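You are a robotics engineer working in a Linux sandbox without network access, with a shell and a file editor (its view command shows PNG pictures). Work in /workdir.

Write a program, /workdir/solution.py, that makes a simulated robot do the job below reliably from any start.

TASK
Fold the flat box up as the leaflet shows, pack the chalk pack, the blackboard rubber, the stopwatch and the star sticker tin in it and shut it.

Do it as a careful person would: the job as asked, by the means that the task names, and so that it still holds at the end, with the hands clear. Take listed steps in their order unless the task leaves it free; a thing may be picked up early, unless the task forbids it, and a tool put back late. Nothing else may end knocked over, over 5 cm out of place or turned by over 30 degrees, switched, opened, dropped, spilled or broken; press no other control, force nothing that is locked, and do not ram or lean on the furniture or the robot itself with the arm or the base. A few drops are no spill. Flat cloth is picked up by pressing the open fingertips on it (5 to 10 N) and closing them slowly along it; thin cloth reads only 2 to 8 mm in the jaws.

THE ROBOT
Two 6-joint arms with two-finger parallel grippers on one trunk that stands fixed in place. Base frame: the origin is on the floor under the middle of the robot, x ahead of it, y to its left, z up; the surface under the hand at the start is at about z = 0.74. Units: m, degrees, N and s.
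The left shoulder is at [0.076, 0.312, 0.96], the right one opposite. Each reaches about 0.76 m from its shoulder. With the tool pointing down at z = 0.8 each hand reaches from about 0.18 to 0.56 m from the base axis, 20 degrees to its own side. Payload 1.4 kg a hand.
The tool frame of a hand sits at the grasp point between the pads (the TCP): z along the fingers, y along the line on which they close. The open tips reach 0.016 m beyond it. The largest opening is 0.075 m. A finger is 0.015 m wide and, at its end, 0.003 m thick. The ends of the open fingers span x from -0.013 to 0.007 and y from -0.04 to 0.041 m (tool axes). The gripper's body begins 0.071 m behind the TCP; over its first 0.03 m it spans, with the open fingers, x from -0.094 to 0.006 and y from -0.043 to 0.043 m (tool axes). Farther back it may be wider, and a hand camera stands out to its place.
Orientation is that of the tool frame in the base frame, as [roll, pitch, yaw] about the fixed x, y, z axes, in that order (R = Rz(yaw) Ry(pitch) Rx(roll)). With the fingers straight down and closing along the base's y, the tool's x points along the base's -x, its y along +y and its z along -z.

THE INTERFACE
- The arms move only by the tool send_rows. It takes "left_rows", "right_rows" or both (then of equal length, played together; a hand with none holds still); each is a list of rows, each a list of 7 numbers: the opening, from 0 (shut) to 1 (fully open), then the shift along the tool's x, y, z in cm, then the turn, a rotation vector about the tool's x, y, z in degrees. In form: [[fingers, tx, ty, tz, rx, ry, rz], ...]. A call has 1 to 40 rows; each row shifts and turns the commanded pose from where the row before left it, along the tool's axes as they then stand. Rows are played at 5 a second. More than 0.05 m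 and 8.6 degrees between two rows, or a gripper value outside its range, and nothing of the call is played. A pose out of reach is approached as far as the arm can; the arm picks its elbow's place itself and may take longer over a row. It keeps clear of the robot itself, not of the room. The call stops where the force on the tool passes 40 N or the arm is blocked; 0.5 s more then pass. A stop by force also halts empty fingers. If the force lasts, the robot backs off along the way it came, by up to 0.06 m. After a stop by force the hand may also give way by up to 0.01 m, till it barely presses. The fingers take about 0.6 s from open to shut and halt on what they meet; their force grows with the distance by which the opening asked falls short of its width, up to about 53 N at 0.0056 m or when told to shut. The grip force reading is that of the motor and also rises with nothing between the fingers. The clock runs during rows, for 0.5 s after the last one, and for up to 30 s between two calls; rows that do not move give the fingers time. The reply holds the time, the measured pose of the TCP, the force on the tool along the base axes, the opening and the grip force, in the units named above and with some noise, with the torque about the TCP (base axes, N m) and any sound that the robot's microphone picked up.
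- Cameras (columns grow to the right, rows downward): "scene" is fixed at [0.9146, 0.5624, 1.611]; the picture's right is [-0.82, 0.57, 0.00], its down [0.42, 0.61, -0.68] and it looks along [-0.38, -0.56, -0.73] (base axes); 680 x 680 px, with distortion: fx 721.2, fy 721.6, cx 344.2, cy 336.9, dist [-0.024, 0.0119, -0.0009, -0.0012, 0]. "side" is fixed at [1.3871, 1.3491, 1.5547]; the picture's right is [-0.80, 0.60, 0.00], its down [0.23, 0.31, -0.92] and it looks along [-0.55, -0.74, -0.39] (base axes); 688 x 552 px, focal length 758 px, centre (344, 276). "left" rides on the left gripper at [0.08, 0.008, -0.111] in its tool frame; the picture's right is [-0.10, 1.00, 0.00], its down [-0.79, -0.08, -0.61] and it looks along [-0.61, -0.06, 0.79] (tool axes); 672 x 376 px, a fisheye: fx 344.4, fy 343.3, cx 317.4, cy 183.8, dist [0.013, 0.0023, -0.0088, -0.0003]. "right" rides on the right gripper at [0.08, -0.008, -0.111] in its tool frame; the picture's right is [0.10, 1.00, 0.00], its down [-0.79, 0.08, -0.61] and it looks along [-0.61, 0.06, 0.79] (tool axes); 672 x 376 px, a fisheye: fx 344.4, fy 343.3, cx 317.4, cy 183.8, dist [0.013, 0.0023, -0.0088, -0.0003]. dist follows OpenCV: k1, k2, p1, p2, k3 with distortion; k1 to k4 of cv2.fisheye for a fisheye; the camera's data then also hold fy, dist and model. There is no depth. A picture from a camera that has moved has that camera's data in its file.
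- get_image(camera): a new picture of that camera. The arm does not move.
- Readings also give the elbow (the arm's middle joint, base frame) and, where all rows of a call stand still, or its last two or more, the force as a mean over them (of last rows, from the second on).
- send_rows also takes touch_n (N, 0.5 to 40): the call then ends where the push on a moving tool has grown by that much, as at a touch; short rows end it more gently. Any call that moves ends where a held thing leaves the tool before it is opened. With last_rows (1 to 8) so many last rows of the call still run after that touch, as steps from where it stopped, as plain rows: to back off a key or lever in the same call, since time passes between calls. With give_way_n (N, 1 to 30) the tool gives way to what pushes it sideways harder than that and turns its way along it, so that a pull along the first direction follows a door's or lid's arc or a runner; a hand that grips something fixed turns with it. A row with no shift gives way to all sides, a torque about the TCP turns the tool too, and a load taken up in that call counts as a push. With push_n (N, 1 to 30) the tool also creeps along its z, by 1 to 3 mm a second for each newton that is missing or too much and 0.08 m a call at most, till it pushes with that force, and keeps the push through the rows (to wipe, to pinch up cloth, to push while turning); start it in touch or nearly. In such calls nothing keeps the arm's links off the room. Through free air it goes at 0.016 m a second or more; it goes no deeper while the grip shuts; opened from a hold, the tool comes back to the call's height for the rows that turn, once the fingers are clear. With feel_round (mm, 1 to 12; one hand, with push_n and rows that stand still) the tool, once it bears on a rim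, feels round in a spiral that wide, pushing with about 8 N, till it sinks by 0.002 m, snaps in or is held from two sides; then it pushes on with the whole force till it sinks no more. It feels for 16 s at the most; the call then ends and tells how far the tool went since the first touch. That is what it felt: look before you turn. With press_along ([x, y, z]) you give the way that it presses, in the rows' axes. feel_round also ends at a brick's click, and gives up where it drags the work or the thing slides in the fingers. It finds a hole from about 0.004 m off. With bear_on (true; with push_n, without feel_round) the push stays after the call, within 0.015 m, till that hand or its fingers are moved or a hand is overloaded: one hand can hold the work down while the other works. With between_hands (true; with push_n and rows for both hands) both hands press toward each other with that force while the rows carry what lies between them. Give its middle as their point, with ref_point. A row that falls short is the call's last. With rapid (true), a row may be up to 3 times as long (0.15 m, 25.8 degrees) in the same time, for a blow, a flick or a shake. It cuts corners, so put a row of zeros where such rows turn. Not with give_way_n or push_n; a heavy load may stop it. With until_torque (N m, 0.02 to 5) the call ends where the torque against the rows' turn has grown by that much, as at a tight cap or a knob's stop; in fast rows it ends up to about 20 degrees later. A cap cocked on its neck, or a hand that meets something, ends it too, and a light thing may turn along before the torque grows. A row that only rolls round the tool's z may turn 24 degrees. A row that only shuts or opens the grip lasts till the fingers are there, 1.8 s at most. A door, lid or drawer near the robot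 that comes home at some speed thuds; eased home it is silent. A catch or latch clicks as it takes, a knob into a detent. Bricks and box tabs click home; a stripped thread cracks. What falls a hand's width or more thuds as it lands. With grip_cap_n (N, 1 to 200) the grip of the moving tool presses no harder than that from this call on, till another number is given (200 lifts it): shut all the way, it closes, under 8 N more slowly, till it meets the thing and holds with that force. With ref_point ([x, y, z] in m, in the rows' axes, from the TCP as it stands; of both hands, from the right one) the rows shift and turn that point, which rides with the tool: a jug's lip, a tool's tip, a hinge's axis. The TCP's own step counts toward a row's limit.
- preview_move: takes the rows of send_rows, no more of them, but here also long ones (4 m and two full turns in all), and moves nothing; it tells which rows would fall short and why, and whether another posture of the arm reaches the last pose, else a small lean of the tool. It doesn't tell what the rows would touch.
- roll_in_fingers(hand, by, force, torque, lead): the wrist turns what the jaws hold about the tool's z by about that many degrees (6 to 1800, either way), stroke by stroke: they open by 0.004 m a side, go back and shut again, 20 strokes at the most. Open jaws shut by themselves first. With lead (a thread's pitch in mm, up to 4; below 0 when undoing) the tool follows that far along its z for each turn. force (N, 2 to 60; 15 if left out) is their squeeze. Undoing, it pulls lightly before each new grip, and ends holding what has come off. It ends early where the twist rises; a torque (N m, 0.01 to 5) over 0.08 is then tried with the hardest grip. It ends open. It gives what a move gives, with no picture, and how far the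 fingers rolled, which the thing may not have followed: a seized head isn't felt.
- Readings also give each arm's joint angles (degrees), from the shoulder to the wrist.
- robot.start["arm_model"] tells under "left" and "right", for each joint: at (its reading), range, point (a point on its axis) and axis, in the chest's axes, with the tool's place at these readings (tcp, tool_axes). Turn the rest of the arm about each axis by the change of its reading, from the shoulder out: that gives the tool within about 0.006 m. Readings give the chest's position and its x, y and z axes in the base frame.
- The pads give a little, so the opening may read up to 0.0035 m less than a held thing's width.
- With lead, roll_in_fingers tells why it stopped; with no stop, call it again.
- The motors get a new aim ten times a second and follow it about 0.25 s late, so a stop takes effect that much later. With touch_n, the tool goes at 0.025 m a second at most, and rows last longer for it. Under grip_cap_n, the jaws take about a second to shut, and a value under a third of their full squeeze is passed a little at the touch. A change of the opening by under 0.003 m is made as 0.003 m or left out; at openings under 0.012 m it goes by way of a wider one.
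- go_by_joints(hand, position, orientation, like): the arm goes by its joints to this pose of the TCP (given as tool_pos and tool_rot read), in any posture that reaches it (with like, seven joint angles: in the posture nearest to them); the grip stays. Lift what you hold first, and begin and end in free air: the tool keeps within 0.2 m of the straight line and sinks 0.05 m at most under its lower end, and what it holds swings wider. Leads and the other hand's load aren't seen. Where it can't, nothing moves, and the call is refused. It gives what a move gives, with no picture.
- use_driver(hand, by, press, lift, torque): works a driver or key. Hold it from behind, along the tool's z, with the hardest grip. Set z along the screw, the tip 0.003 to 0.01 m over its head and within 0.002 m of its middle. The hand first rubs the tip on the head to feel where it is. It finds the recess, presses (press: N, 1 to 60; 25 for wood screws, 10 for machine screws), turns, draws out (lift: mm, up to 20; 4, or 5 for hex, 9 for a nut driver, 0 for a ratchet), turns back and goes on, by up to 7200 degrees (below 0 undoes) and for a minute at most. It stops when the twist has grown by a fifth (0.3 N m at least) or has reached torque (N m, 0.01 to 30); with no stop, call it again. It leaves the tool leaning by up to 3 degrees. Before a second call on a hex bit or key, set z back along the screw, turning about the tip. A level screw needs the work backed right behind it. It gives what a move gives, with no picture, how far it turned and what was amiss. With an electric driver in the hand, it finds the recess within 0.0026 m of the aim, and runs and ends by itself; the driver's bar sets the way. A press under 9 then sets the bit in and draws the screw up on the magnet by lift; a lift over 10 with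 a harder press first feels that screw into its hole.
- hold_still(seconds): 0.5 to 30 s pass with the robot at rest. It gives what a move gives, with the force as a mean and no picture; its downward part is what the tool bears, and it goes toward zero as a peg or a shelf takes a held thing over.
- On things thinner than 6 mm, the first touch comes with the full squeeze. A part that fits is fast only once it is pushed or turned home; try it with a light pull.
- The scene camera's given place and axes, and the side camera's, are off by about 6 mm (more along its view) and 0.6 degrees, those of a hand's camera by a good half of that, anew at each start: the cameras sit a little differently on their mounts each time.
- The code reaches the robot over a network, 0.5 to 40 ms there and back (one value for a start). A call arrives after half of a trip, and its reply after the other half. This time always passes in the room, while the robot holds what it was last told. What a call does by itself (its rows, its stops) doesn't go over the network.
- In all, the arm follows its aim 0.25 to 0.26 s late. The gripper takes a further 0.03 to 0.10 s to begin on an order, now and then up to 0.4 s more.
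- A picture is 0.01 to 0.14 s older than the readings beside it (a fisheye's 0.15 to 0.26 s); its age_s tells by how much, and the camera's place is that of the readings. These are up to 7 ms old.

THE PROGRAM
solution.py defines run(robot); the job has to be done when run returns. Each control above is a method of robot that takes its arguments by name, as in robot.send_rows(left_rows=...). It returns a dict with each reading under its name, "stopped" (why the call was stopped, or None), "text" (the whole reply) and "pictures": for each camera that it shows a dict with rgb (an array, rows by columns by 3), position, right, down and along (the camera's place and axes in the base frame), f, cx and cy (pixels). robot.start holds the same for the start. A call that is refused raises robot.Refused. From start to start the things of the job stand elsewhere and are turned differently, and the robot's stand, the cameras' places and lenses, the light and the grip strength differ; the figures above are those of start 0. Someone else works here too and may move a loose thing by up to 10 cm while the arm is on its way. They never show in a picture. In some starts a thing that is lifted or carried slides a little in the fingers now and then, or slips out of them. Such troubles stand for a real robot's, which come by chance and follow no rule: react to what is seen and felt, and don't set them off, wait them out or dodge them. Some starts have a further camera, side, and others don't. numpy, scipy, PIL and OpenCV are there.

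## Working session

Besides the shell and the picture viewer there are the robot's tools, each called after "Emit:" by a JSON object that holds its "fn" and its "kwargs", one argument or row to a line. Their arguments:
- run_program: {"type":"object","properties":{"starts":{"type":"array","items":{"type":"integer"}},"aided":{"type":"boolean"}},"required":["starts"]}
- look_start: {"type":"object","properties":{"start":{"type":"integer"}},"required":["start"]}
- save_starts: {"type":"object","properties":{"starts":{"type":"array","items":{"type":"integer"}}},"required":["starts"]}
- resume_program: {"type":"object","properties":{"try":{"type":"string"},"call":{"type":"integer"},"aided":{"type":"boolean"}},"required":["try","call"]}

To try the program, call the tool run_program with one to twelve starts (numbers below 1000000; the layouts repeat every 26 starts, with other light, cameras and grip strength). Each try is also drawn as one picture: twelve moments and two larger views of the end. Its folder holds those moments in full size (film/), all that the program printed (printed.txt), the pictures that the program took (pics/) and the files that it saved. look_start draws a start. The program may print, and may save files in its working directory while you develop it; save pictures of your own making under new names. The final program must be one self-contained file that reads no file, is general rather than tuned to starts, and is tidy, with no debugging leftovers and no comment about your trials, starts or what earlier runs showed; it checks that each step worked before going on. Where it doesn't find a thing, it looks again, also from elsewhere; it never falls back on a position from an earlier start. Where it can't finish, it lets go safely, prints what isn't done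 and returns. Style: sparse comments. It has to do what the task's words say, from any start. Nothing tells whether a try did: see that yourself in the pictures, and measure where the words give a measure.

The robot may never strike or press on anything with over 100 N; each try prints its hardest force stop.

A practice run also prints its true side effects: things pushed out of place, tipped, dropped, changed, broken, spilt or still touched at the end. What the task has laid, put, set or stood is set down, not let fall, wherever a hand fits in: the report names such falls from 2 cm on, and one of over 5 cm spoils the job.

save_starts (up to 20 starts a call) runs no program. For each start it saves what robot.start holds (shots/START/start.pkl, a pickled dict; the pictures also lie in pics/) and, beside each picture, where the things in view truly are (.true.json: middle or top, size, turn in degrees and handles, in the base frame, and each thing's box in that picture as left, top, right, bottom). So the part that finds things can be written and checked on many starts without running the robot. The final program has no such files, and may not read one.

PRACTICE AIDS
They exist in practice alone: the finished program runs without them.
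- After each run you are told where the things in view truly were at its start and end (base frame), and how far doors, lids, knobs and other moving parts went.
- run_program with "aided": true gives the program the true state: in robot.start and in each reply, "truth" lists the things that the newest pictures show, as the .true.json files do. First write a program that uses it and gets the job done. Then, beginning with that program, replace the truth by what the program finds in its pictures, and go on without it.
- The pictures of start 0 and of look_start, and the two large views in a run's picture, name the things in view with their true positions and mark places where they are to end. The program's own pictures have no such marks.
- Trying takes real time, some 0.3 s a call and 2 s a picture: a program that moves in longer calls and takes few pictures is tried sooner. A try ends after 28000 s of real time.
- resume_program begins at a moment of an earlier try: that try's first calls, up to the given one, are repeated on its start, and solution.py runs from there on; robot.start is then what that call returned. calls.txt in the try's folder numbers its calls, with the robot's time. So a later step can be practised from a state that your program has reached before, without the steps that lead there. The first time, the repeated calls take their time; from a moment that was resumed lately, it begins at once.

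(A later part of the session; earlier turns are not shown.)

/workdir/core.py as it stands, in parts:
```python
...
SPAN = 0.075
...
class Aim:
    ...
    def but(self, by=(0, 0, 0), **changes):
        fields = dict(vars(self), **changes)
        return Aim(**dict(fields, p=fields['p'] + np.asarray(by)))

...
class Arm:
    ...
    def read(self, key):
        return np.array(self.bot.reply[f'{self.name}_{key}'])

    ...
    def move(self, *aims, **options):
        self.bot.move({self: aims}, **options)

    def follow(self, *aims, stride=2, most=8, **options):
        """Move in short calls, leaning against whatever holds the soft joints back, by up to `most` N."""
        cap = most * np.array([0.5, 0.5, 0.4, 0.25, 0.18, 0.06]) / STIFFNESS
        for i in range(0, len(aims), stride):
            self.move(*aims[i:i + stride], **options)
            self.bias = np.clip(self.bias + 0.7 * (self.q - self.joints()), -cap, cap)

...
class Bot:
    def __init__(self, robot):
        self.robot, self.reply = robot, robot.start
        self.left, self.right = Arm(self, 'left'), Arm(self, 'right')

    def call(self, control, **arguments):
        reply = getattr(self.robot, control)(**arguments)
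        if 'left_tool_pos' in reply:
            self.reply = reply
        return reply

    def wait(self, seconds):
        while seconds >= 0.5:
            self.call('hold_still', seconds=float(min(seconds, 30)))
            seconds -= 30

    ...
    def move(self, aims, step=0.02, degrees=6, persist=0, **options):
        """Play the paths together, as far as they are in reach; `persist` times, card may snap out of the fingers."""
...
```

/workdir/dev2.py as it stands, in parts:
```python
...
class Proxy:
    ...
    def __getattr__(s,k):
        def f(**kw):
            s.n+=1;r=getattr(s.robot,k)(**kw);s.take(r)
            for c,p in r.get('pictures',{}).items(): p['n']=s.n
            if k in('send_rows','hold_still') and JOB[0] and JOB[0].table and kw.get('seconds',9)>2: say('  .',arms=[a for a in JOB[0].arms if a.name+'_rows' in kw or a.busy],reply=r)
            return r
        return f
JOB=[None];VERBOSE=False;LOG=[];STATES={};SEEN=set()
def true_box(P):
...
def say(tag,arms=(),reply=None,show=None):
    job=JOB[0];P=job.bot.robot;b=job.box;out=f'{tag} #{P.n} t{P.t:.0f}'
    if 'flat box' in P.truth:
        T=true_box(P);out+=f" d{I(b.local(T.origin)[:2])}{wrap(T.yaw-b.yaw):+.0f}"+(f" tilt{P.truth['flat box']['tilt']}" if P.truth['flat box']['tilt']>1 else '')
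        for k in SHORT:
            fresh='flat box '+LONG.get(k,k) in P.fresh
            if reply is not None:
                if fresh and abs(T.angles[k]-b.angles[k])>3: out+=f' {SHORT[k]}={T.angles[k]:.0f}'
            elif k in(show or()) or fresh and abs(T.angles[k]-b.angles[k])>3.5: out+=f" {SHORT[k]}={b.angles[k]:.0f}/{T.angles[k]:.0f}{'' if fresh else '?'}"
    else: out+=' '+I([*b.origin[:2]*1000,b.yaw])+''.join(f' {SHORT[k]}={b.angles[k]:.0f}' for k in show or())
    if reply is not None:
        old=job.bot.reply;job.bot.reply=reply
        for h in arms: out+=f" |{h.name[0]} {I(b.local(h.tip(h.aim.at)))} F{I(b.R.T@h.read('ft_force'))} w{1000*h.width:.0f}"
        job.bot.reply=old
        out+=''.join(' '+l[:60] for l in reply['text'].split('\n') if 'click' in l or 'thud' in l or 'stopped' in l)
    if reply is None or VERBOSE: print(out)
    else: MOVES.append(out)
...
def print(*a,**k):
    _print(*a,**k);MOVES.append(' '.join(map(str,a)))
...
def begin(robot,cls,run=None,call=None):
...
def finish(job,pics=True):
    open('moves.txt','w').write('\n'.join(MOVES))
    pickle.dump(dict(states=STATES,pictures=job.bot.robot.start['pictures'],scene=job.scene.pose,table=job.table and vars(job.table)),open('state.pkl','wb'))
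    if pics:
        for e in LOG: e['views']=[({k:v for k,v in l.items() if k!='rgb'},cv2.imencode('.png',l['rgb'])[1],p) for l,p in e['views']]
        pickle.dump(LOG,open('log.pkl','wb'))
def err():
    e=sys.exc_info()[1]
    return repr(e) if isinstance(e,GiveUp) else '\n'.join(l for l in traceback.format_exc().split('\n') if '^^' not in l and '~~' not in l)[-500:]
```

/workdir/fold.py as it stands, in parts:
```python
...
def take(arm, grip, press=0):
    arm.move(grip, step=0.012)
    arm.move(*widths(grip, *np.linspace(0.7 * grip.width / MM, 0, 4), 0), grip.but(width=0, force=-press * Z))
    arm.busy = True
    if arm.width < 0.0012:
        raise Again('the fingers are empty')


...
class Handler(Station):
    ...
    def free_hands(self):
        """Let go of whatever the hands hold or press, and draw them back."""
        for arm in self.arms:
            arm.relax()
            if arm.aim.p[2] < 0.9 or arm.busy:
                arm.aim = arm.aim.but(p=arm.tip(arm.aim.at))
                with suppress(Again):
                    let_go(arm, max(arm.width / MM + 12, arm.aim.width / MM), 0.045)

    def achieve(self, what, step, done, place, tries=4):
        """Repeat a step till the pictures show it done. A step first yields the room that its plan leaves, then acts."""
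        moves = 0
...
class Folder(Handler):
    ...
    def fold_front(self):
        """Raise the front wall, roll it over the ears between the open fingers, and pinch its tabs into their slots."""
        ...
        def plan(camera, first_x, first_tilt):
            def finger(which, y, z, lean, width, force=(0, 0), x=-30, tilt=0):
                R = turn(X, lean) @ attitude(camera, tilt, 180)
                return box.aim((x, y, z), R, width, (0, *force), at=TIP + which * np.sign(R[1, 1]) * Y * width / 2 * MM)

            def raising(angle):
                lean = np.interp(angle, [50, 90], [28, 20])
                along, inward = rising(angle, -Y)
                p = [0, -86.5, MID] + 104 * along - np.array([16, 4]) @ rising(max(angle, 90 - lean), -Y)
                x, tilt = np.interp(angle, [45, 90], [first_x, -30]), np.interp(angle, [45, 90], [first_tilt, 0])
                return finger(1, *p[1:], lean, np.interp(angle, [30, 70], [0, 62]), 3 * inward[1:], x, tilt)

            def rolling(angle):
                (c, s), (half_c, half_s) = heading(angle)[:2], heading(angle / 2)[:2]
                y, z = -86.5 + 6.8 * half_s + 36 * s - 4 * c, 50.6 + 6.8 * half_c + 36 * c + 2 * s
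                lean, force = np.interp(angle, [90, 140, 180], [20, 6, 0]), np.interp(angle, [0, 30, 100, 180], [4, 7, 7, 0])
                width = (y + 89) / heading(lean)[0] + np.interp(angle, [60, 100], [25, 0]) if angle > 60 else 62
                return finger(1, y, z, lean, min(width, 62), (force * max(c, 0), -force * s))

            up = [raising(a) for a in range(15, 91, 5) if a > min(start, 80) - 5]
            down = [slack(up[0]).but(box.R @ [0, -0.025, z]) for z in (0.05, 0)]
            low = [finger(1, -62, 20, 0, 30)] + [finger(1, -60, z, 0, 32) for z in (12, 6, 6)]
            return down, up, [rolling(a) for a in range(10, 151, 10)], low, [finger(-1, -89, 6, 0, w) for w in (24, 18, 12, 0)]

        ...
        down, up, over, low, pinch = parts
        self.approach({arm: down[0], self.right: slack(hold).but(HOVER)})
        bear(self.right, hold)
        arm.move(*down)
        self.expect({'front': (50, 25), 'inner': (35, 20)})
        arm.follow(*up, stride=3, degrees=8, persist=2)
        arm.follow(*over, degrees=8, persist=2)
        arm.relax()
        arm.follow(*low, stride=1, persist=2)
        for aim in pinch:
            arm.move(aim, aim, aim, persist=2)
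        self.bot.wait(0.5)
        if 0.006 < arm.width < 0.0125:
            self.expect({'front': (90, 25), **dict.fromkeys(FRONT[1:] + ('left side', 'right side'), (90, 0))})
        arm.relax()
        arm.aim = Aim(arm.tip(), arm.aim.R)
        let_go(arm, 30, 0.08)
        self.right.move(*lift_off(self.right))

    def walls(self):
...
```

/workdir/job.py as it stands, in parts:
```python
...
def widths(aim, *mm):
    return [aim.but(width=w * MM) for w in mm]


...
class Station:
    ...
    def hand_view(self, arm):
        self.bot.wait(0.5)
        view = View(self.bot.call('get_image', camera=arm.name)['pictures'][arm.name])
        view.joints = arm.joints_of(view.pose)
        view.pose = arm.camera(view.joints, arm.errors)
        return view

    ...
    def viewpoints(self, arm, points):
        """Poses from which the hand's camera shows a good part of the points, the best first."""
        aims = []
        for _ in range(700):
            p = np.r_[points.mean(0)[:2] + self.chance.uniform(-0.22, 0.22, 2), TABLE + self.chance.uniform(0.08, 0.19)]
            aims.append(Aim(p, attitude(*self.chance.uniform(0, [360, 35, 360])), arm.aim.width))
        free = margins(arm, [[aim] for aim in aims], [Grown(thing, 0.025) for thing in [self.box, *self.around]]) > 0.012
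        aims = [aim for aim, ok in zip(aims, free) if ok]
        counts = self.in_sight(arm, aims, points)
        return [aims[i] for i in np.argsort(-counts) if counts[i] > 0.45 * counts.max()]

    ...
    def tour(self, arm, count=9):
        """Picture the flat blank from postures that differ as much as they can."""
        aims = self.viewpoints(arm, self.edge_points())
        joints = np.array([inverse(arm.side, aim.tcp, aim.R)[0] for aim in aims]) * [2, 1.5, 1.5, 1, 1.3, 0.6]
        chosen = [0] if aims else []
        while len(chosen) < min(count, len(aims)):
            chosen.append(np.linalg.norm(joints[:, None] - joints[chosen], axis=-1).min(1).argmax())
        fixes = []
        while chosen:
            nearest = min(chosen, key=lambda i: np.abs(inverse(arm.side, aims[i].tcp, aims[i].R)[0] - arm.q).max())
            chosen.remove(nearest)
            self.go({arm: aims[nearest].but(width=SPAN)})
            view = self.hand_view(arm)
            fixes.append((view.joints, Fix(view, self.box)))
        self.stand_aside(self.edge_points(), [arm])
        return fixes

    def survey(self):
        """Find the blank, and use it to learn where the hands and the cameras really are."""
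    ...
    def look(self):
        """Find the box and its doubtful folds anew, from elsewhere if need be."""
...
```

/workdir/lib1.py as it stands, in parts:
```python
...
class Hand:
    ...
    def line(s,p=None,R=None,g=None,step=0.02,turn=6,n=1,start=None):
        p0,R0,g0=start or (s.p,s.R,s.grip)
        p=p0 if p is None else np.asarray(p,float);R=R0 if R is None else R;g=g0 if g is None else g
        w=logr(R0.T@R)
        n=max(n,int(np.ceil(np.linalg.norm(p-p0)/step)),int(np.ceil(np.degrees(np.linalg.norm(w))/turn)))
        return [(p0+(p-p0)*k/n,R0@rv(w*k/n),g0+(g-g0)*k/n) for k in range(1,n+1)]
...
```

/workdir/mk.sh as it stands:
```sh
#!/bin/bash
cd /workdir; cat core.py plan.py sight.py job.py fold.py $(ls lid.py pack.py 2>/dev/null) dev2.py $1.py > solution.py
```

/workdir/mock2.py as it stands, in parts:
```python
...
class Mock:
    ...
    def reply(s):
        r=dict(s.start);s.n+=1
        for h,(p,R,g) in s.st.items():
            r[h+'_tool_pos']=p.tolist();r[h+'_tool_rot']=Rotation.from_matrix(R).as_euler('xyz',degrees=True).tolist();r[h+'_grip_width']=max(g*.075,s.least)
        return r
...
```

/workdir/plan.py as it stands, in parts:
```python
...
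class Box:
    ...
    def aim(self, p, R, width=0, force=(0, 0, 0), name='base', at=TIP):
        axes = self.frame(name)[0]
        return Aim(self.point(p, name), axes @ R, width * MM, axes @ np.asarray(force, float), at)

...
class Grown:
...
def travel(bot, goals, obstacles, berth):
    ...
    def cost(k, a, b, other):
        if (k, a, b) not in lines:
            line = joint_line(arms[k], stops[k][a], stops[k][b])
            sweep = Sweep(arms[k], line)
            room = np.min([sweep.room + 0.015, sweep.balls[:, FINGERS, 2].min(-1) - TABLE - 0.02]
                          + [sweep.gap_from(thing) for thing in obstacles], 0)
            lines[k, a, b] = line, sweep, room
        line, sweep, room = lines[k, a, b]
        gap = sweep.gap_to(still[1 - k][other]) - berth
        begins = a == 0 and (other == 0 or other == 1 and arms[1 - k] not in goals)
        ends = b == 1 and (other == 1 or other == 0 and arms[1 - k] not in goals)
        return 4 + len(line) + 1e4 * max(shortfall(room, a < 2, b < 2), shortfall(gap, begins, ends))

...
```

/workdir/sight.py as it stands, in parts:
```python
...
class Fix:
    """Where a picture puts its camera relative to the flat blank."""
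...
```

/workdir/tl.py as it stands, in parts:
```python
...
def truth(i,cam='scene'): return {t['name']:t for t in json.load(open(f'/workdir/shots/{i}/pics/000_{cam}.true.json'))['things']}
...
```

```bash
cd /workdir && tail -22 runs/067_start14/moves.txt | cut -c1-150
cat > x1.py <<'E'
def run(robot):
    job=begin(robot,Folder)
    try:
        job.survey()
        job.walls()
    except Exception: print(err())
    finally: finish(job)
E
./mk.sh x1
```

```text
  . #492 t781 d(0,6)-0 LF=90 RF=90 F=90 I=8 |l (-31,-78,88) F(-2,-9,0) w62 |r (2,47,1) F(-2,2,19) w0
  . #494 t782 d(0,6)-0 LF=90 RF=90 F=90 I=17 |l (-31,-68,83) F(-2,-10,4) w62 |r (2,47,1) F(-2,2,18) w0
  . #496 t783 d(0,6)-0 LF=92 RF=92 F=91 I=29 |l (-31,-57,72) F(-1,-7,6) w62 |r (2,47,1) F(-3,2,17) w0
  . #498 t785 d(0,6)-0 LF=94 RF=95 F=91 I=41 |l (-30,-51,57) F(-1,-3,5) w56 |r (2,47,1) F(-1,2,19) w0
  . #500 t786 d(0,6)-0 LF=95 RF=95 F=91 I=49 |l (-30,-51,46) F(-1,-7,5) w46 |r (2,47,1) F(-2,2,18) w0
  . #502 t787 d(0,6)-0 LF=94 RF=94 F=91 I=51 |l (-28,-46,44) F(-1,-6,4) w42 |r (2,47,1) F(-2,2,18) w0
  . #504 t788 d(0,6)-0 Ls=90 LF=93 RF=93 F=91 I=55 |l (-28,-51,39) F(-2,-11,7) w35 |r (2,47,1) F(-2,1,18) w0
  . #506 t789 d(0,6)-0 Ls=90 LF=92 RF=92 F=91 I=58 |l (-28,-55,38) F(-1,-8,8) w31 |r (2,47,1) F(-2,2,18) w0
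  . #508 t790 d(0,6)-0 Ls=90 LF=92 RF=92 F=91 I=59 |l (-29,-56,37) F(0,-11,3) w31 |r (2,47,1) F(-2,2,19) w0
  . #510 t791 d(0,6)-0 Ls=90 LF=92 RF=92 F=91 I=61 |l (-29,-55,35) F(-1,-10,10) w30 |r (2,47,1) F(-2,3,18) w0
  . #512 t792 d(0,6)-0 Ls=90 LF=91 RF=91 F=90 I=76 |l (-28,-56,9) F(-1,-3,10) w31 |r (2,47,1) F(-2,2,20) w0
  . #514 t792 d(0,6)-0 Ls=90 LF=90 RF=90 F=90 I=77 |l (-28,-56,1) F(-1,1,8) w31 |r (2,47,1) F(-2,2,19) w0
  . #516 t794 d(0,6)-0 Ls=90 LF=90 RF=90 F=89 I=80 |l (-28,-87,2) F(-1,3,7) w25 |r (2,47,1) F(-1,2,18) w0
  . #518 t796 d(-1,7)-0 Ls=90 LF=90 RF=90 F=90 I=90 |l (-28,-94,3) F(-1,1,1) w18 |r (2,47,3) F(0,0,0) w0 stopped in row 3 (left hand): the held thing 
  . #520 t798 d(-1,7)-0 Ls=90 LF=90 RF=90 F=90 I=90 |l (-31,-89,5) F(0,-6,1) w18 |r (3,48,1) F(3,-2,22) w0
  . #522 t799 d(-1,7)-0 Ls=90 LF=90 RF=90 F=90 I=90 |l (-31,-88,4) F(0,6,-2) w12 |r (3,48,1) F(2,-1,21) w0
  . #524 t800 d(-1,7)-0 Ls=90 LF=90 RF=90 F=90 I=90 |l (-31,-82,3) F(1,6,0) w9 |r (3,48,1) F(2,-1,21) w0 heard: click, click
  . #527 t804 d(-1,7)-0 |l (-33,-82,81) F(0,-3,-3) w30 |r (3,48,1) F(2,-1,21) w0
  . #529 t806 d(-1,7)-0 |r (2,47,69) F(1,0,-2) w0
  . #536 t812 d(-2,5)-0 |l (-284,-323,205) F(0,3,1) w30
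  . #538 t814 d(-2,5)-0 |r (92,71,202) F(-3,1,1) w0
  look v3 s0.80 #539 t814 d(-1,5)-0 F=91/90
```

Emit:
{"fn": "run_program", "kwargs": {
  "starts": [0,6,19],
  "aided": true
}}

```text
start 0: the program ran to its end; ended at 16 s after 12 calls; force stops 0; side effects: none; picture: runs/068_start0/film.png
truly, at the start (base frame, m): flat box middle [0.31, -0.117, 0.741], turned -134.0 degrees; chalk pack middle [0.546, 0.171, 0.754], turned 45.0 degrees; flat box inside top [0.311, -0.119, 0.743], turned -134.0 degrees; blackboard rubber middle [0.61, 0.103, 0.754], turned 38.0 degrees; stopwatch middle [0.63, 0.247, 0.753], turned 52.0 degrees; star sticker tin middle [0.692, 0.176, 0.753], turned 27.0 degrees; flat box back wall middle [0.389, -0.195, 0.741], turned to -0.0 degrees (shut 90.0, open 0.0); flat box front wall middle [0.23, -0.04, 0.741], turned to -0.0 degrees (shut 90.0, open 0.0); flat box right side middle [0.222, -0.208, 0.741], turned to 0.0 degrees (shut 90.0, open 0.0); flat box left side middle [0.398, -0.027, 0.741], turned to 0.0 degrees (shut 90.0, open 0.0); flat box wall top middle [0.21, -0.02, 0.741], turned to -0.0 degrees (shut 90.0, open 0.0); flat box right back ear middle [0.301, -0.285, 0.741], turned to 0.0 degrees (shut 90.0, open 0.0); flat box left back ear middle [0.477, -0.105, 0.741], turned to 0.0 degrees (shut 90.0, open 0.0); flat box right front ear middle [0.141, -0.129, 0.741], turned to -0.0 degrees (shut 90.0, open 0.0); flat box inner wall middle [0.191, -0.001, 0.741], turned to -0.0 degrees (shut 90.0, open 0.0); flat box left front ear middle [0.318, 0.051, 0.741], turned to -0.0 degrees (shut 90.0, open 0.0)
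truly, at the end (base frame, m): flat box middle [0.31, -0.117, 0.741], turned -134.0 degrees; chalk pack middle [0.546, 0.171, 0.754], turned 45.0 degrees; flat box inside top [0.311, -0.119, 0.743], turned -134.0 degrees; blackboard rubber middle [0.61, 0.103, 0.754], turned 38.0 degrees; stopwatch middle [0.63, 0.247, 0.753], turned 52.0 degrees; star sticker tin middle [0.692, 0.176, 0.753], turned 27.0 degrees; flat box front wall middle [0.23, -0.04, 0.741], turned to -0.0 degrees (shut 90.0, open 0.0); flat box wall top middle [0.21, -0.02, 0.741], turned to -0.0 degrees (shut 90.0, open 0.0); flat box inner wall middle [0.191, -0.001, 0.741], turned to -0.0 degrees (shut 90.0, open 0.0); flat box right front ear middle [0.141, -0.129, 0.741], turned to -0.0 degrees (shut 90.0, open 0.0); flat box right side middle [0.222, -0.208, 0.741], turned to 0.0 degrees (shut 90.0, open 0.0); flat box left front ear middle [0.318, 0.051, 0.741], turned to -0.0 degrees (shut 90.0, open 0.0); flat box right back ear middle [0.301, -0.285, 0.741], turned to 0.0 degrees (shut 90.0, open 0.0); flat box back wall middle [0.389, -0.195, 0.741], turned to -0.0 degrees (shut 90.0, open 0.0); flat box right lid wing middle [0.386, -0.355, 0.741], turned to 0.0 degrees (shut 90.0, open 0.0); flat box lid middle [0.465, -0.269, 0.741], turned to 0.0 degrees (shut 90.0, open 0.0)
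truly, parts that move: flat box back wall turns from 90 (shut) to 0 (open) degrees: -0 at the start, -0 to -0 on the way, -0 at the end; flat box front wall turns from 90 (shut) to 0 (open) degrees: -0 at the start, -0 to -0 on the way, -0 at the end; flat box right side turns from 90 (shut) to 0 (open) degrees: 0 at the start, 0 to 0 on the way, 0 at the end; flat box left side turns from 90 (shut) to 0 (open) degrees: 0 at the start, 0 to 0 on the way, 0 at the end; flat box wall top turns from 90 (shut) to 0 (open) degrees: -0 at the start, -0 to -0 on the way, -0 at the end; flat box right back ear turns from 90 (shut) to 0 (open) degrees: 0 at the start, 0 to 0 on the way, 0 at the end; flat box left back ear turns from 90 (shut) to 0 (open) degrees: 0 at the start, 0 to 0 on the way, 0 at the end; flat box right front ear turns from 90 (shut) to 0 (open) degrees: -0 at the start, -0 to -0 on the way, -0 at the end
    left hand would fall short: row 14: the arm would meet the robot's body; short by 0.012 m and 4.0 degrees gap 38 room [6, 76] ['(66,44,69,69,83,-3)', '(5,-1,114,47,90,0)']
", line 1075, in go
    travel(self.bot, goals, obstacles, 0.03)
  File "solution.py", line 512, in travel
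    arms[k].move(*lines[k, a, b][0][1:], step=0.045, degrees=8)
  File "solution.py", line 231, in move
    self.bot.move({self: aims}, **options)
  File "solution.py", line 301, in move
    raise Short(text)
<run_path>.Short: left hand would fall short: row 1, 2 (row 1: the arm would meet the robot's body; short by 0.018 m and 6.0 degrees; another posture of the arm reaches the last pose)

start 6: the program ran to its end; ended at 869 s after 637 calls; force stops 0; side effects: none; picture: runs/068_start6/film.png
truly, at the start (base frame, m): flat box middle [0.339, -0.198, 0.741], turned -73.0 degrees; chalk pack middle [0.557, 0.215, 0.754], turned -90.0 degrees; flat box inside top [0.341, -0.198, 0.743], turned -73.0 degrees; blackboard rubber middle [0.464, 0.218, 0.754], turned -97.0 degrees; stopwatch middle [0.551, 0.102, 0.753], turned -83.0 degrees; star sticker tin middle [0.456, 0.109, 0.753], turned -108.0 degrees; flat box left side middle [0.302, -0.078, 0.741], turned to 0.0 degrees (shut 90.0, open 0.0); flat box left back ear middle [0.408, -0.045, 0.741], turned to 0.0 degrees (shut 90.0, open 0.0); flat box left front ear middle [0.194, -0.111, 0.741], turned to 0.0 degrees (shut 90.0, open 0.0); flat box back wall middle [0.445, -0.165, 0.741], turned to 0.0 degrees (shut 90.0, open 0.0); flat box front wall middle [0.233, -0.231, 0.741], turned to 0.0 degrees (shut 90.0, open 0.0); flat box wall top middle [0.206, -0.24, 0.741], turned to -0.0 degrees (shut 90.0, open 0.0); flat box inner wall middle [0.18, -0.248, 0.741], turned to -0.0 degrees (shut 90.0, open 0.0); flat box right side middle [0.376, -0.319, 0.741], turned to 0.0 degrees (shut 90.0, open 0.0); flat box left lid wing middle [0.515, -0.022, 0.741], turned to 0.0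 degrees (shut 90.0, open 0.0); flat box lid middle [0.547, -0.134, 0.741], turned to 0.0 degrees (shut 90.0, open 0.0)
truly, at the end (base frame, m): flat box middle [0.376, -0.151, 0.742], turned -131.0 degrees; chalk pack middle [0.557, 0.215, 0.754], turned -90.0 degrees; flat box inside top [0.377, -0.152, 0.743], turned -131.0 degrees; blackboard rubber middle [0.464, 0.218, 0.754], turned -97.0 degrees; stopwatch middle [0.551, 0.102, 0.753], turned -83.0 degrees; star sticker tin middle [0.456, 0.109, 0.753], turned -108.0 degrees; flat box right lid wing middle [0.467, -0.383, 0.742], turned to 0.1 degrees (shut 90.0, open 0.0); flat box right back ear middle [0.391, -0.262, 0.766], turned to 89.1 degrees (shut 90.0, open 0.0); flat box right side middle [0.31, -0.228, 0.766], turned to 90.0 degrees (shut 90.0, open 0.0); desk things tray middle [0.506, 0.166, 0.746], turned -93.0 degrees; flat box back wall middle [0.46, -0.224, 0.742], turned to 0.0 degrees (shut 90.0, open 0.0); flat box lid middle [0.54, -0.294, 0.742], turned to -0.0 degrees (shut 90.0, open 0.0); flat box right front ear middle [0.265, -0.15, 0.766], turned to 87.4 degrees (shut 90.0, open 0.0); flat box lid flap middle [0.617, -0.36, 0.742], turned to 0.2 degrees (shut 90.0, open 0.0); flat box left back ear middle [0.488, -0.15, 0.766], turned to 89.7 degrees (shut 90.0, open 0.0); flat box inner wall middle [0.308, -0.092, 0.79], turned to 63.0 degrees (shut 90.0, open 0.0)
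truly, parts that move: flat box left side turns from 90 (shut) to 0 (open) degrees: 0 at the start, 0 to 160.5 on the way, 90.1 at the end; flat box left back ear turns from 90 (shut) to 0 (open) degrees: 0 at the start, -77.6 to 152.3 on the way, 89.7 at the end; flat box left front ear turns from 90 (shut) to 0 (open) degrees: 0 at the start, -77.7 to 139.2 on the way, 87.4 at the end; flat box back wall turns from 90 (shut) to 0 (open) degrees: 0 at the start, -2.3 to 12.6 on the way, 0 at the end; flat box front wall turns from 90 (shut) to 0 (open) degrees: 0 at the start, -1.2 to 90.6 on the way, 51.9 at the end; flat box wall top turns from 90 (shut) to 0 (open) degrees: -0 at the start, -0.1 to 98.5 on the way, 56 at the end; flat box inner wall turns from 90 (shut) to 0 (open) degrees: -0 at the start, -0.1 to 111.3 on the way, 63 at the end; flat box right side turns from 90 (shut) to 0 (open) degrees: 0 at the start, 0 to 153.3 on the way, 90 at the end
survey (341,-203,286) #82 t106 d(-6,-1)+1
lifting the blank at (341,-203,286)
  look v3 s0.83 #105 t132 d(-7,-2)+1
  look v3 s0.82 #130 t156 d(-7,-3)+1
  look v3 s0.85 #153 t178 d(-5,-5)+1
  look v3 s0.83 #176 t197 d(-5,-6)+1
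  look v3 s0.77 #199 t219 d(-3,-7)+1
  look v3 s0.84 #227 t258 d(-3,-9)+1 Ls=26/26 Rs=46/46
folding up the right side at (386,-147,233)
  look v3 s0.83 #261 t320 d(-4,-6)+1 Rs=92/91 RF=-26/-28 RB=-28/-28
folding up the left side at (384,-146,233)
  look v3 s0.83 #295 t385 d(-3,-7)+1 Ls=95/96 LF=-46/-44 LB=-45/-44
folding in the right front ear at (383,-146,233)
  look v3 s0.82 #328 t454 d(-3,-6)+1 RF=82/82
folding in the left front ear at (384,-146,232)
  look v2 s0.82 #345 t474 d(-1,-7)+1
  look v3 s0.81 #374 t508 d(-2,-7)+1 LF=54/55
  look v3 s0.78 #385 t522 d(-1,-5)+1
  look v3 s0.81 #411 t570 d(-1,-6)+1 LF=82/82
folding in the right back ear at (382,-175,219)
  look v3 s0.78 #441 t632 d(-2,-6)+1 RB=91/90
folding in the left back ear at (386,-174,220)
  look v2 s0.84 #458 t659 d(-1,-6)+1
  look v2 s0.81 #475 t679 d(0,-5)+1
  look v3 s0.79 #510 t751 d(-1,-7)+1 LB=90/90
starting the front wall at (348,-128,213)
  look v2 s0.83 #527 t773 d(-2,-6)+1
  look v3 s0.82 #557 t812 d(-2,-6)+1 F=22/21
locking the front wall at (378,-156,228)
  look v3 s0.78 #568 t823 d(-2,-6)+1
  look v3 s0.74 #637 t869 d(-3,-6)+1 F=43/52? I=90/60
GiveUp('locking the front wall')

start 19: the program ran to its end; ended at 782 s after 544 calls; force stops 1, the hardest at 40 N; side effects: desk box front is still touched; desk box inner is still touched; picture: runs/068_start19/film.png
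truly, at the start (base frame, m): flat box middle [0.449, -0.06, 0.741], turned -134.0 degrees; chalk pack middle [0.662, 0.128, 0.754], turned 138.0 degrees; flat box inside top [0.451, -0.061, 0.743], turned -134.0 degrees; blackboard rubber middle [0.727, 0.195, 0.754], turned 131.0 degrees; stopwatch middle [0.582, 0.208, 0.753], turned 145.0 degrees; star sticker tin middle [0.651, 0.274, 0.753], turned 120.0 degrees; flat box right front ear middle [0.281, -0.073, 0.741], turned to -0.0 degrees (shut 90.0, open 0.0); flat box wall top middle [0.349, 0.037, 0.741], turned to -0.0 degrees (shut 90.0, open 0.0); flat box inner wall middle [0.329, 0.056, 0.741], turned to -0.0 degrees (shut 90.0, open 0.0); flat box front wall middle [0.369, 0.017, 0.741], turned to -0.0 degrees (shut 90.0, open 0.0); flat box right side middle [0.362, -0.151, 0.741], turned to 0.0 degrees (shut 90.0, open 0.0); flat box left front ear middle [0.455, 0.109, 0.741], turned to -0.0 degrees (shut 90.0, open 0.0); flat box right back ear middle [0.442, -0.227, 0.741], turned to 0.0 degrees (shut 90.0, open 0.0); flat box left side middle [0.537, 0.032, 0.741], turned to 0.0 degrees (shut 90.0, open 0.0); flat box back wall middle [0.53, -0.136, 0.741], turned to -0.0 degrees (shut 90.0, open 0.0); desk things tray middle [0.66, 0.199, 0.746], turned 135.0 degrees
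truly, at the end (base frame, m): flat box middle [0.373, -0.154, 0.753], turned -132.0 degrees; chalk pack middle [0.662, 0.128, 0.754], turned 138.0 degrees; flat box inside top [0.375, -0.156, 0.755], turned -132.0 degrees; blackboard rubber middle [0.727, 0.195, 0.754], turned 131.0 degrees; stopwatch middle [0.582, 0.208, 0.753], turned 145.0 degrees; star sticker tin middle [0.651, 0.274, 0.753], turned 120.0 degrees; flat box inner wall middle [0.328, -0.113, 0.797], turned to 59.5 degrees (shut 90.0, open 0.0); flat box front wall middle [0.31, -0.097, 0.788], turned to 84.7 degrees (shut 90.0, open 0.0); flat box wall top middle [0.313, -0.1, 0.813], turned to 73.9 degrees (shut 90.0, open 0.0); flat box left front ear middle [0.362, -0.047, 0.787], turned to 89.3 degrees (shut 90.0, open 0.0); flat box right back ear middle [0.387, -0.267, 0.768], turned to 89.2 degrees (shut 90.0, open 0.0); flat box back wall middle [0.455, -0.229, 0.743], turned to 4.6 degrees (shut 90.0, open 0.0); flat box left back ear middle [0.486, -0.157, 0.768], turned to 89.3 degrees (shut 90.0, open 0.0); flat box left side middle [0.443, -0.081, 0.778], turned to 90.1 degrees (shut 90.0, open 0.0); flat box right front ear middle [0.265, -0.154, 0.787], turned to 89.3 degrees (shut 90.0, open 0.0); flat box right side middle [0.307, -0.231, 0.778], turned to 90.0 degrees (shut 90.0, open 0.0)
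truly, parts that move: flat box right front ear turns from 90 (shut) to 0 (open) degrees: -0 at the start, -53.6 to 139.9 on the way, 89.3 at the end; flat box wall top turns from 90 (shut) to 0 (open) degrees: -0 at the start, -0.2 to 98.4 on the way, 73.9 at the end; flat box inner wall turns from 90 (shut) to 0 (open) degrees: -0 at the start, -0.1 to 60.3 on the way, 59.5 at the end; flat box front wall turns from 90 (shut) to 0 (open) degrees: -0 at the start, -2.5 to 90.6 on the way, 84.7 at the end; flat box right side turns from 90 (shut) to 0 (open) degrees: 0 at the start, 0 to 153.2 on the way, 90 at the end; flat box left front ear turns from 90 (shut) to 0 (open) degrees: -0 at the start, -76.1 to 140 on the way, 89.3 at the end; flat box right back ear turns from 90 (shut) to 0 (open) degrees: 0 at the start, -53.6 to 152.4 on the way, 89.2 at the end; flat box left side turns from 90 (shut) to 0 (open) degrees: 0 at the start, 0 to 160 on the way, 90.1 at the end
survey (455,-53,227) #84 t106 d(9,0)-0
lifting the blank at (455,-53,227)
  look v3 s0.84 #95 t124 d(9,0)-1
  look v3 s0.83 #116 t142 d(7,-2)-1
  look v3 s0.82 #144 t186 d(8,-2)-1 Ls=25/26 Rs=45/46
folding up the right side at (405,-119,227)
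  look v3 s0.80 #178 t246 d(7,-1)-1 Rs=92/91 RF=-26/-28 RB=-34/-28
folding up the left side at (404,-118,228)
  look v3 s0.66 #189 t259 d(8,-1)-1 RB=-32/-28
  look v3 s0.80 #221 t315 d(11,1)-0 Ls=95/96 LF=-43/-44 LB=-44/-44
folding in the right front ear at (403,-115,228)
  look v3 s0.79 #232 t328 d(6,-3)-0
    the box has moved
  look v3 s0.80 #241 t336 d(6,-3)-0
  look v3 s0.78 #268 t363 d(6,-3)-1 RF=55/54
  look v3 s0.71 #301 t438 d(8,-1)-1 RF=84/84
folding in the left front ear at (408,-117,228)
  look v3 s0.77 #330 t475 d(8,-2)-0 LF=52/55
  look v3 s0.81 #358 t532 d(8,-2)-0 LF=81/84
folding in the right back ear at (406,-119,228)
  look v3 s0.77 #388 t595 d(8,-1)-1 RB=92/90
folding in the left back ear at (408,-116,229)
  look v2 s0.85 #405 t623 d(9,2)-0
  look v3 s0.83 #433 t688 d(9,2)-0 LB=90/90
starting the front wall at (387,-159,203)
  look v2 s0.80 #450 t708 d(9,-1)-0
  look v3 s0.79 #461 t718 d(9,0)+0
  look v3 s0.73 #489 t744 d(8,-2)-0 F=21/21
locking the front wall at (384,-158,228)
    stopped in row 1 (left hand): the force on the tool passed its limit at 40 N (the readings are from after the stop); the commanded pose is now the measured one
  look v3 s0.68 #544 t782 d(8,-3)-0 tilt6 LF=82/89 RF=82/89 F=74/85 I=47/67 B=0/5
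GiveUp('locking the front wall')
```

```bash
cd /workdir && for s in 6 19; do awk '/^locking the front/{f=1} f' runs/068_start$s/moves.txt | grep -v '^    left\|^    right' | sed 's/ LF=[0-9]* RF=[0-9]*//; s/ |r (.*F/ |r F/; s/ t[0-9]* / /' | tail -34 | cut -c1-130 ; echo; done; stat -c '%y %n' runs/068_start*/printed.txt runs/067*/printed.txt | cut -c12-19,36-; head -5 runs/068_start6/calls.txt; awk '{print $3}' runs/068_start6/calls.txt | sort | uniq -c | sort -rn | head -5
```

```text
  look v3 s0.78 #568 d(-2,-6)+1
  . #570 d(-2,-6)+1 |l (-64,-211,86) F(1,2,-1) w0
  . #572 d(-2,-6)+1 |r F(3,-3,1) w0
  . #574 d(-2,-6)+1 |r F(3,-2,7) w0
  . #576 d(-2,-6)+1 |r F(-1,0,18) w0
  . #578 d(-2,-6)+1 |l (-60,-206,21) F(0,1,4) w0 |r F(-1,1,18) w0
  . #580 d(-2,-6)+1 F=28 I=-0 |l (-60,-179,39) F(0,-6,-1) w0 |r F(0,2,19) w0
  . #582 d(-2,-5)+1 F=45 I=5 |l (-59,-152,65) F(-2,-1,-2) w23 |r F(-1,1,19) w0
  . #584 d(-2,-5)+1 Rs=87 F=59 I=6 |l (-57,-126,78) F(0,-2,-5) w46 |r F(-1,1,20) w0
  . #586 d(-2,-5)+1 Rs=87 F=70 I=6 |l (-43,-113,83) F(-3,-6,0) w62 |r F(-1,0,20) w0
  . #588 d(-2,-5)+1 Rs=87 F=85 I=5 |l (-31,-91,86) F(-3,-2,0) w62 |r F(-1,2,19) w0
  . #590 d(-2,-5)+1 Rs=87 F=90 I=8 |l (-32,-77,87) F(-1,-7,2) w62 |r F(-1,2,19) w0
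  . #592 d(-2,-5)+1 Rs=87 F=90 I=16 |l (-32,-67,83) F(0,-8,4) w62 |r F(-2,2,19) w0
  . #594 d(-2,-5)+1 Rs=87 F=91 I=28 |l (-32,-56,72) F(0,-3,4) w62 |r F(-1,1,19) w0
  . #596 d(-2,-5)+1 F=91 I=40 |l (-29,-51,57) F(-1,-5,6) w56 |r F(-1,2,20) w0
  . #598 d(-2,-5)+1 Ls=90 F=91 I=51 |l (-29,-51,45) F(-1,-5,6) w46 |r F(-1,1,19) w0
  . #600 d(-2,-5)+1 Ls=90 F=90 I=52 |l (-27,-45,42) F(-2,-5,4) w42 |r F(-1,1,19) w0
  . #602 d(-2,-5)+1 Ls=90 F=90 I=56 |l (-27,-50,39) F(-1,-7,5) w36 |r F(-2,2,19) w0
  . #604 d(-2,-5)+1 Ls=90 F=90 I=59 |l (-27,-54,38) F(-1,-8,8) w32 |r F(-1,2,18) w0
  . #606 d(-2,-5)+1 Ls=90 F=90 I=61 |l (-29,-55,37) F(-1,-8,5) w31 |r F(0,2,19) w0
  . #608 d(-2,-5)+1 Ls=90 F=90 I=64 |l (-29,-54,34) F(0,-5,11) w31 |r F(-1,0,19) w0
  . #610 d(-2,-5)+1 Ls=90 F=90 I=76 |l (-28,-55,7) F(1,1,7) w31 |r F(-1,1,20) w0
  . #612 d(-2,-5)+1 Ls=90 F=90 I=76 |l (-27,-55,3) F(0,1,6) w31 |r F(0,2,19) w0
  . #614 d(-2,-5)+1 Ls=90 F=89 I=80 |l (-28,-86,3) F(0,5,6) w25 |r F(-1,2,20) w0
  . #616 d(-2,-5)+1 Ls=90 F=89 I=84 |l (-28,-87,3) F(-1,1,4) w19 |r F(-1,2,19) w0
  . #618 d(-2,-5)+1 Ls=90 F=90 I=89 |l (-27,-86,4) F(1,1,1) w10 |r F(-1,1,1) w0 stopped in row 2 (left hand): the held thing left 
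  . #620 d(-2,-5)+1 Ls=90 F=90 I=89 |l (-27,-87,4) F(1,5,-3) w10 |r F(2,-2,20) w0
  . #622 d(-2,-5)+1 Ls=90 F=90 I=90 |l (-27,-81,5) F(0,10,1) w8 |r F(2,-2,20) w0
  . #625 d(-2,-5)+1 F=52 I=60 |l (-28,-83,80) F(0,-2,-2) w30 |r F(1,-1,20) w0
  . #627 d(-2,-5)+1 F=52 I=60 |r F(2,-2,-2) w0
  . #634 d(-3,-6)+1 F=52 I=60 |l (-311,-299,207) F(-1,4,2) w30
  . #636 d(-3,-6)+1 I=60 |r F(-2,4,2) w0
  look v3 s0.74 #637 d(-3,-6)+1 F=43/52? I=90/60
GiveUp('locking the front wall')

locking the front wall at (384,-158,228)
  . #491 d(8,-2)-0 |l (-31,-212,84) F(1,1,-1) w0
  . #493 d(8,-2)-0 |r F(-4,3,-2) w0
  . #497 d(8,-2)-0 |r F(1,-1,9) w0
  . #499 d(8,-2)-0 |r F(-4,3,20) w0
  . #501 d(8,-2)-0 |l (-31,-207,20) F(1,-1,3) w0 |r F(-3,2,20) w0
  . #503 d(8,-1)-0 F=27 I=-0 |l (-32,-181,36) F(0,-6,-2) w0 |r F(-3,3,21) w0
  . #505 d(8,-1)-0 RF=85 F=46 I=5 |l (-29,-152,65) F(0,-3,0) w24 |r F(-2,3,21) w0
  . #507 d(8,-1)-0 Ls=87 F=60 I=6 |l (-30,-128,80) F(-1,-6,0) w46 |r F(-2,2,22) w0
  . #509 d(8,-1)-0 Ls=87 F=72 I=6 |l (-30,-111,85) F(0,-7,-1) w62 |r F(-2,1,22) w0
  . #511 d(8,-1)-0 Ls=87 F=86 I=6 |l (-31,-90,88) F(0,-8,0) w62 |r F(-2,3,21) w0
  . #513 d(8,-1)-0 Ls=87 F=90 I=10 |l (-32,-78,87) F(-1,-10,1) w62 |r F(-2,2,21) w0
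  . #515 d(8,-1)-0 Ls=87 F=91 I=18 |l (-32,-69,82) F(-1,-9,2) w62 |r F(-2,3,21) w0
  . #517 d(8,-1)-0 F=90 I=30 |l (-31,-59,71) F(0,-7,5) w62 |r F(-2,3,21) w0
  . #519 d(8,-1)-0 F=90 I=42 |l (-31,-53,56) F(-1,-6,4) w56 |r F(-1,3,21) w0
  . #521 d(8,-1)-0 F=90 I=51 |l (-30,-51,45) F(-1,-7,6) w45 |r F(-2,2,21) w0
  . #523 d(8,-1)-0 F=90 I=52 |l (-28,-46,42) F(-1,-6,4) w42 |r F(-2,2,21) w0
  . #525 d(8,-1)-0 F=90 I=57 |l (-28,-52,38) F(-3,-9,4) w36 |r F(-2,2,21) w0
  . #527 d(8,-1)-0 F=90 I=60 |l (-29,-55,36) F(-1,-8,8) w32 |r F(-3,1,20) w0
  . #529 d(8,-1)-0 F=90 I=62 |l (-28,-57,34) F(-2,-10,4) w31 |r F(-2,2,20) w0
  . #531 d(8,-1)-0 F=90 I=62 |l (-29,-55,33) F(-1,-4,10) w31 |r F(-3,2,21) w0
  . #533 d(8,-1)-0 F=90 I=73 |l (-28,-56,17) F(-1,-1,10) w31 |r F(-3,2,21) w0
  . #535 d(8,-1)-0 F=90 I=76 |l (-27,-56,3) F(-1,0,0) w31 |r F(0,1,0) w0 stopped in row 1 (left hand): the force on the tool passe
    stopped in row 1 (left hand): the force on the tool passed its limit at 40 N (the readings are from after the stop); the comma
  . #537 d(6,-7)+0 tilt6 F=85 I=67 B=5 |l (-28,-73,34) F(-1,0,-5) w43 |r F(1,-1,2) w0
  . #539 d(4,-11)+0 tilt6 F=85 I=67 B=5 |r F(-1,2,-4) w13
  look v3 s0.68 #544 d(8,-3)-0 tilt6 LF=82/89 RF=82/89 F=74/85 I=47/67 B=0/5
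GiveUp('locking the front wall')

07:44:37 runs/068_start0/printed.txt
08:05:44 runs/068_start19/printed.txt
08:08:19 runs/068_start6/printed.txt
07:42:55 runs/067_start14/printed.txt
1 0.1 s preview_move
2 1.7 s send_rows
3 1.7 s preview_move
4 3.5 s send_rows
5 3.5 s get_image
    637 s
```

View /workdir/start0/pics/000_side.png

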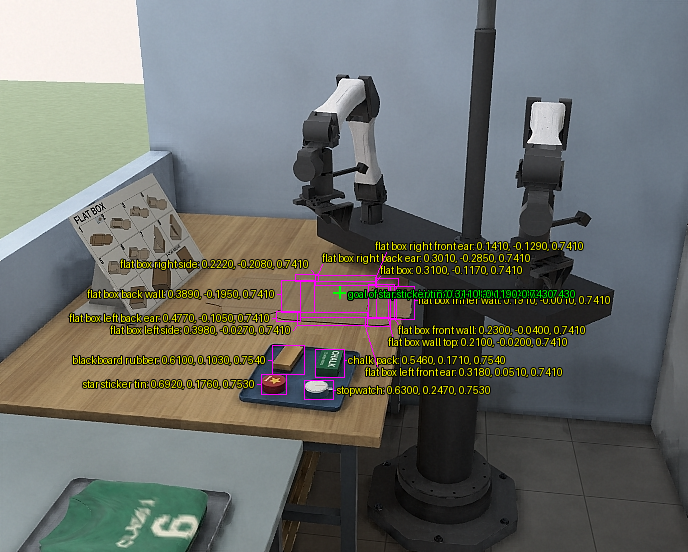

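```bash
cd /workdir && python - <<'E'
s=open('core.py').read()
s=s.replace("        self.robot, self.reply = robot, robot.start\n","        self.robot, self.reply, self.clicks = robot, robot.start, 0\n")
s=s.replace("""        if 'left_tool_pos' in reply:
""","""        self.clicks += ' '.join(re.findall('heard.*', reply['text'])).count('click')
        if 'left_tool_pos' in reply:
""")
open('core.py','w').write(s)

s=open('plan.py').read()
s=s.replace("room = np.min([sweep.room + 0.015, ","room = np.min([sweep.room + 0.007 - berth / 2, ")
s=s.replace('''        arms[k].move(*lines[k, a, b][0][1:], step=0.045, degrees=8)
''','''        line = lines[k, a, b][0]
        try:
            arms[k].move(*line[1:], step=0.045, degrees=8)
        except Short:
            reached = np.argmin([np.linalg.norm(aim.p - arms[k].aim.tcp) for aim in line])
            arms[k].move(*line[reached::-1][1:] or line[:1], step=0.045, degrees=8)
            raise
''')
open('plan.py','w').write(s)

s=open('job.py').read()
s=s.replace("[Grown(thing, 0.025) for thing in [self.box, *self.around]]) > 0.012","[Grown(thing, 0.015) for thing in [self.box, *self.around]]) > 0.022")
s=s.replace('''            self.go({arm: aims[nearest].but(width=SPAN)})
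            view = self.hand_view(arm)
            fixes.append((view.joints, Fix(view, self.box)))
''','''            with suppress(Again):
                self.go({arm: aims[nearest].but(width=SPAN)})
                view = self.hand_view(arm)
                fixes.append((view.joints, Fix(view, self.box)))
''')
open('job.py','w').write(s)

s=open('dev2.py').read()
s=s.replace("s.n+=1;r=getattr(s.robot,k)(**kw);s.take(r)","s.n+=1;t0=time.time();r=getattr(s.robot,k)(**kw);TIMES[k]+=time.time()-t0;s.take(r)")
s=s.replace("JOB=[None];","TIMES=Counter();T0=time.time();JOB=[None];")
s=s.replace("    open('moves.txt','w')","    print('real s',round(time.time()-T0),{k:round(v) for k,v in TIMES.items()},'cpu',round(time.process_time()))\n    open('moves.txt','w')")
s=s.replace("""        old=job.bot.reply;job.bot.reply=reply
""","""        old=job.bot.reply;job.bot.reply=reply
        if ' I=' in out or ' F=' in out: out+=' T%.0f'%P.truth.get('flat box wall top',{}).get('now',-1)
""")
open('dev2.py','w').write(s)

s=open('fold.py').read()
a=s.index("        arm.follow(*low, stride=1");b=s.index("        for aim in pinch")
s=s[:a]+'''        arm.move(*low, step=0.005, persist=2)
        arm.follow(low[-1], low[-1], stride=1, most=4, persist=2)
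'''+s[b:]
s=s.replace("for z in (12, 6, 6)]","for z in (12, 6)]")
s=s.replace('''        self.bot.wait(0.5)
        if 0.006''','''        self.bot.wait(0.5)
        self.probe(arm, pinch)
        if 0.006''')
open('fold.py','w').write(s)
E
cat > x2.py <<'E'
def run(robot):
    job=begin(robot,Folder,'068_start6',568)
    def probe(arm,pinch):
        b=job.bot;globals()['VERBOSE']=True;print('clicks',b.clicks,[k for k in b.reply if 'left' not in k and 'right' not in k]);g=pinch[-1];box=job.box
        def go(tag,*aims):
            if b.clicks<2: print(tag);arm.move(*aims,persist=2)
        go('wait',g,g,g,g,g,g)
        go('down',g.but(force=-10*Z),g.but(force=-10*Z))
        go('open',*widths(g,12,12,12))
        go('again',g,g,g,g)
        go('open',*widths(g,16,16,16))
        h=g.but(box.R@X*-.025+.015*Z)
        go('shift',h.but(width=.016),h.but(width=.016))
        go('again',h,h,h,h)
        go('down',h.but(force=-15*Z),h.but(force=-15*Z))
        print('clicks',b.clicks)
    job.probe=probe
    try:
        for r in job.fold_front(): pass
        job.look()
    except Exception: print(err())
    finally: finish(job)
E
./mk.sh x2
```

```text
(no output)
```

Emit:
{"fn": "resume_program", "kwargs": {
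  "try": "068_start6",
  "call": 568,
  "aided": true
}}

```text
start 6: the program ran to its end; ended at 828 s after 11 calls; force stops 0; side effects: none; picture: runs/069_start6/film.png
truly, at the start (base frame, m): flat box middle [0.339, -0.198, 0.741], turned -73.0 degrees; chalk pack middle [0.557, 0.215, 0.754], turned -90.0 degrees; flat box inside top [0.341, -0.198, 0.743], turned -73.0 degrees; blackboard rubber middle [0.464, 0.218, 0.754], turned -97.0 degrees; stopwatch middle [0.551, 0.102, 0.753], turned -83.0 degrees; star sticker tin middle [0.456, 0.109, 0.753], turned -108.0 degrees; flat box left side middle [0.302, -0.078, 0.741], turned to 0.0 degrees (shut 90.0, open 0.0); flat box left back ear middle [0.408, -0.045, 0.741], turned to 0.0 degrees (shut 90.0, open 0.0); flat box left front ear middle [0.194, -0.111, 0.741], turned to 0.0 degrees (shut 90.0, open 0.0); flat box back wall middle [0.445, -0.165, 0.741], turned to 0.0 degrees (shut 90.0, open 0.0); flat box front wall middle [0.233, -0.231, 0.741], turned to 0.0 degrees (shut 90.0, open 0.0); flat box wall top middle [0.206, -0.24, 0.741], turned to -0.0 degrees (shut 90.0, open 0.0); flat box inner wall middle [0.18, -0.248, 0.741], turned to -0.0 degrees (shut 90.0, open 0.0); flat box right side middle [0.376, -0.319, 0.741], turned to 0.0 degrees (shut 90.0, open 0.0); flat box left lid wing middle [0.515, -0.022, 0.741], turned to 0.0 degrees (shut 90.0, open 0.0); flat box lid middle [0.547, -0.134, 0.741], turned to 0.0 degrees (shut 90.0, open 0.0)
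truly, at the end (base frame, m): flat box middle [0.375, -0.15, 0.742], turned -131.0 degrees; chalk pack middle [0.557, 0.215, 0.754], turned -90.0 degrees; flat box inside top [0.377, -0.151, 0.743], turned -131.0 degrees; blackboard rubber middle [0.464, 0.218, 0.754], turned -97.0 degrees; stopwatch middle [0.551, 0.102, 0.753], turned -83.0 degrees; star sticker tin middle [0.456, 0.109, 0.753], turned -108.0 degrees; flat box back wall middle [0.459, -0.222, 0.742], turned to 0.0 degrees (shut 90.0, open 0.0); flat box left back ear middle [0.488, -0.147, 0.767], turned to 89.7 degrees (shut 90.0, open 0.0); flat box right back ear middle [0.39, -0.26, 0.766], turned to 89.1 degrees (shut 90.0, open 0.0); flat box inner wall middle [0.253, -0.044, 0.77], turned to 0.2 degrees (shut 90.0, open 0.0); flat box wall top middle [0.273, -0.061, 0.76], turned to 0.3 degrees (shut 90.0, open 0.0); flat box left side middle [0.442, -0.072, 0.766], turned to 87.1 degrees (shut 90.0, open 0.0); flat box right side middle [0.309, -0.227, 0.766], turned to 89.9 degrees (shut 90.0, open 0.0); flat box left front ear middle [0.358, -0.037, 0.767], turned to 82.4 degrees (shut 90.0, open 0.0); flat box front wall middle [0.292, -0.078, 0.75], turned to 20.8 degrees (shut 90.0, open 0.0); flat box right front ear middle [0.262, -0.148, 0.766], turned to 82.9 degrees (shut 90.0, open 0.0)
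truly, parts that move: flat box left side turns from 90 (shut) to 0 (open) degrees: 0 at the start, 0 to 160.5 on the way, 87.1 at the end; flat box left back ear turns from 90 (shut) to 0 (open) degrees: 0 at the start, -77.6 to 152.3 on the way, 89.7 at the end; flat box left front ear turns from 90 (shut) to 0 (open) degrees: 0 at the start, -77.7 to 139.2 on the way, 82.4 at the end; flat box back wall turns from 90 (shut) to 0 (open) degrees: 0 at the start, -2.3 to 12.6 on the way, 0 at the end; flat box front wall turns from 90 (shut) to 0 (open) degrees: 0 at the start, -1.2 to 51.5 on the way, 20.8 at the end; flat box wall top turns from 90 (shut) to 0 (open) degrees: -0 at the start, -0.1 to 0.3 on the way, 0.3 at the end; flat box inner wall turns from 90 (shut) to 0 (open) degrees: -0 at the start, -0 to 0.7 on the way, 0.2 at the end; flat box right side turns from 90 (shut) to 0 (open) degrees: 0 at the start, 0 to 153.3 on the way, 89.9 at the end
  look v3 s0.78 #579 t828 d(-2,-6)+1
arm: down[0], self.right: slack(hold).but(HOVER)})
  File "solution.py", line 1241, in approach
    self.look()
  File "solution.py", line 1764, in look2
    d=s.doubts;r=look(s,*a,**k);say('  look '+track2.last,show=d);STATES[s.bot.robot.n]=snapshot(s);return r
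  File "solution.py", line 1741, in snapshot
    return pickle.dumps(plain(dict(job=d,arms=[{k:v for k,v in vars(a).items() if k!='bot'} for a in job.arms],n=job.bot.robot.n)))
AttributeError: Can't get local object 'run.<locals>.probe'

real s 1008 {'preview_move': 0, 'send_rows': 1, 'hold_still': 2, 'get_image': 4} cpu 2
```

```bash
cd /workdir; grep -B14 '^clicks' runs/069*/moves.txt | head -15 | sed 's/ LF=[0-9]* RF=[0-9]*//; s/ |r (.*F/ |r F/; s/ t[0-9]* / /' | cut -c1-140
```

```text
(no output)
```

```bash
cd /workdir && sed -i 's/    job.probe=probe/    Folder.probe=staticmethod(probe)/' x2.py && ./mk.sh x2
```

```text
(no output)
```

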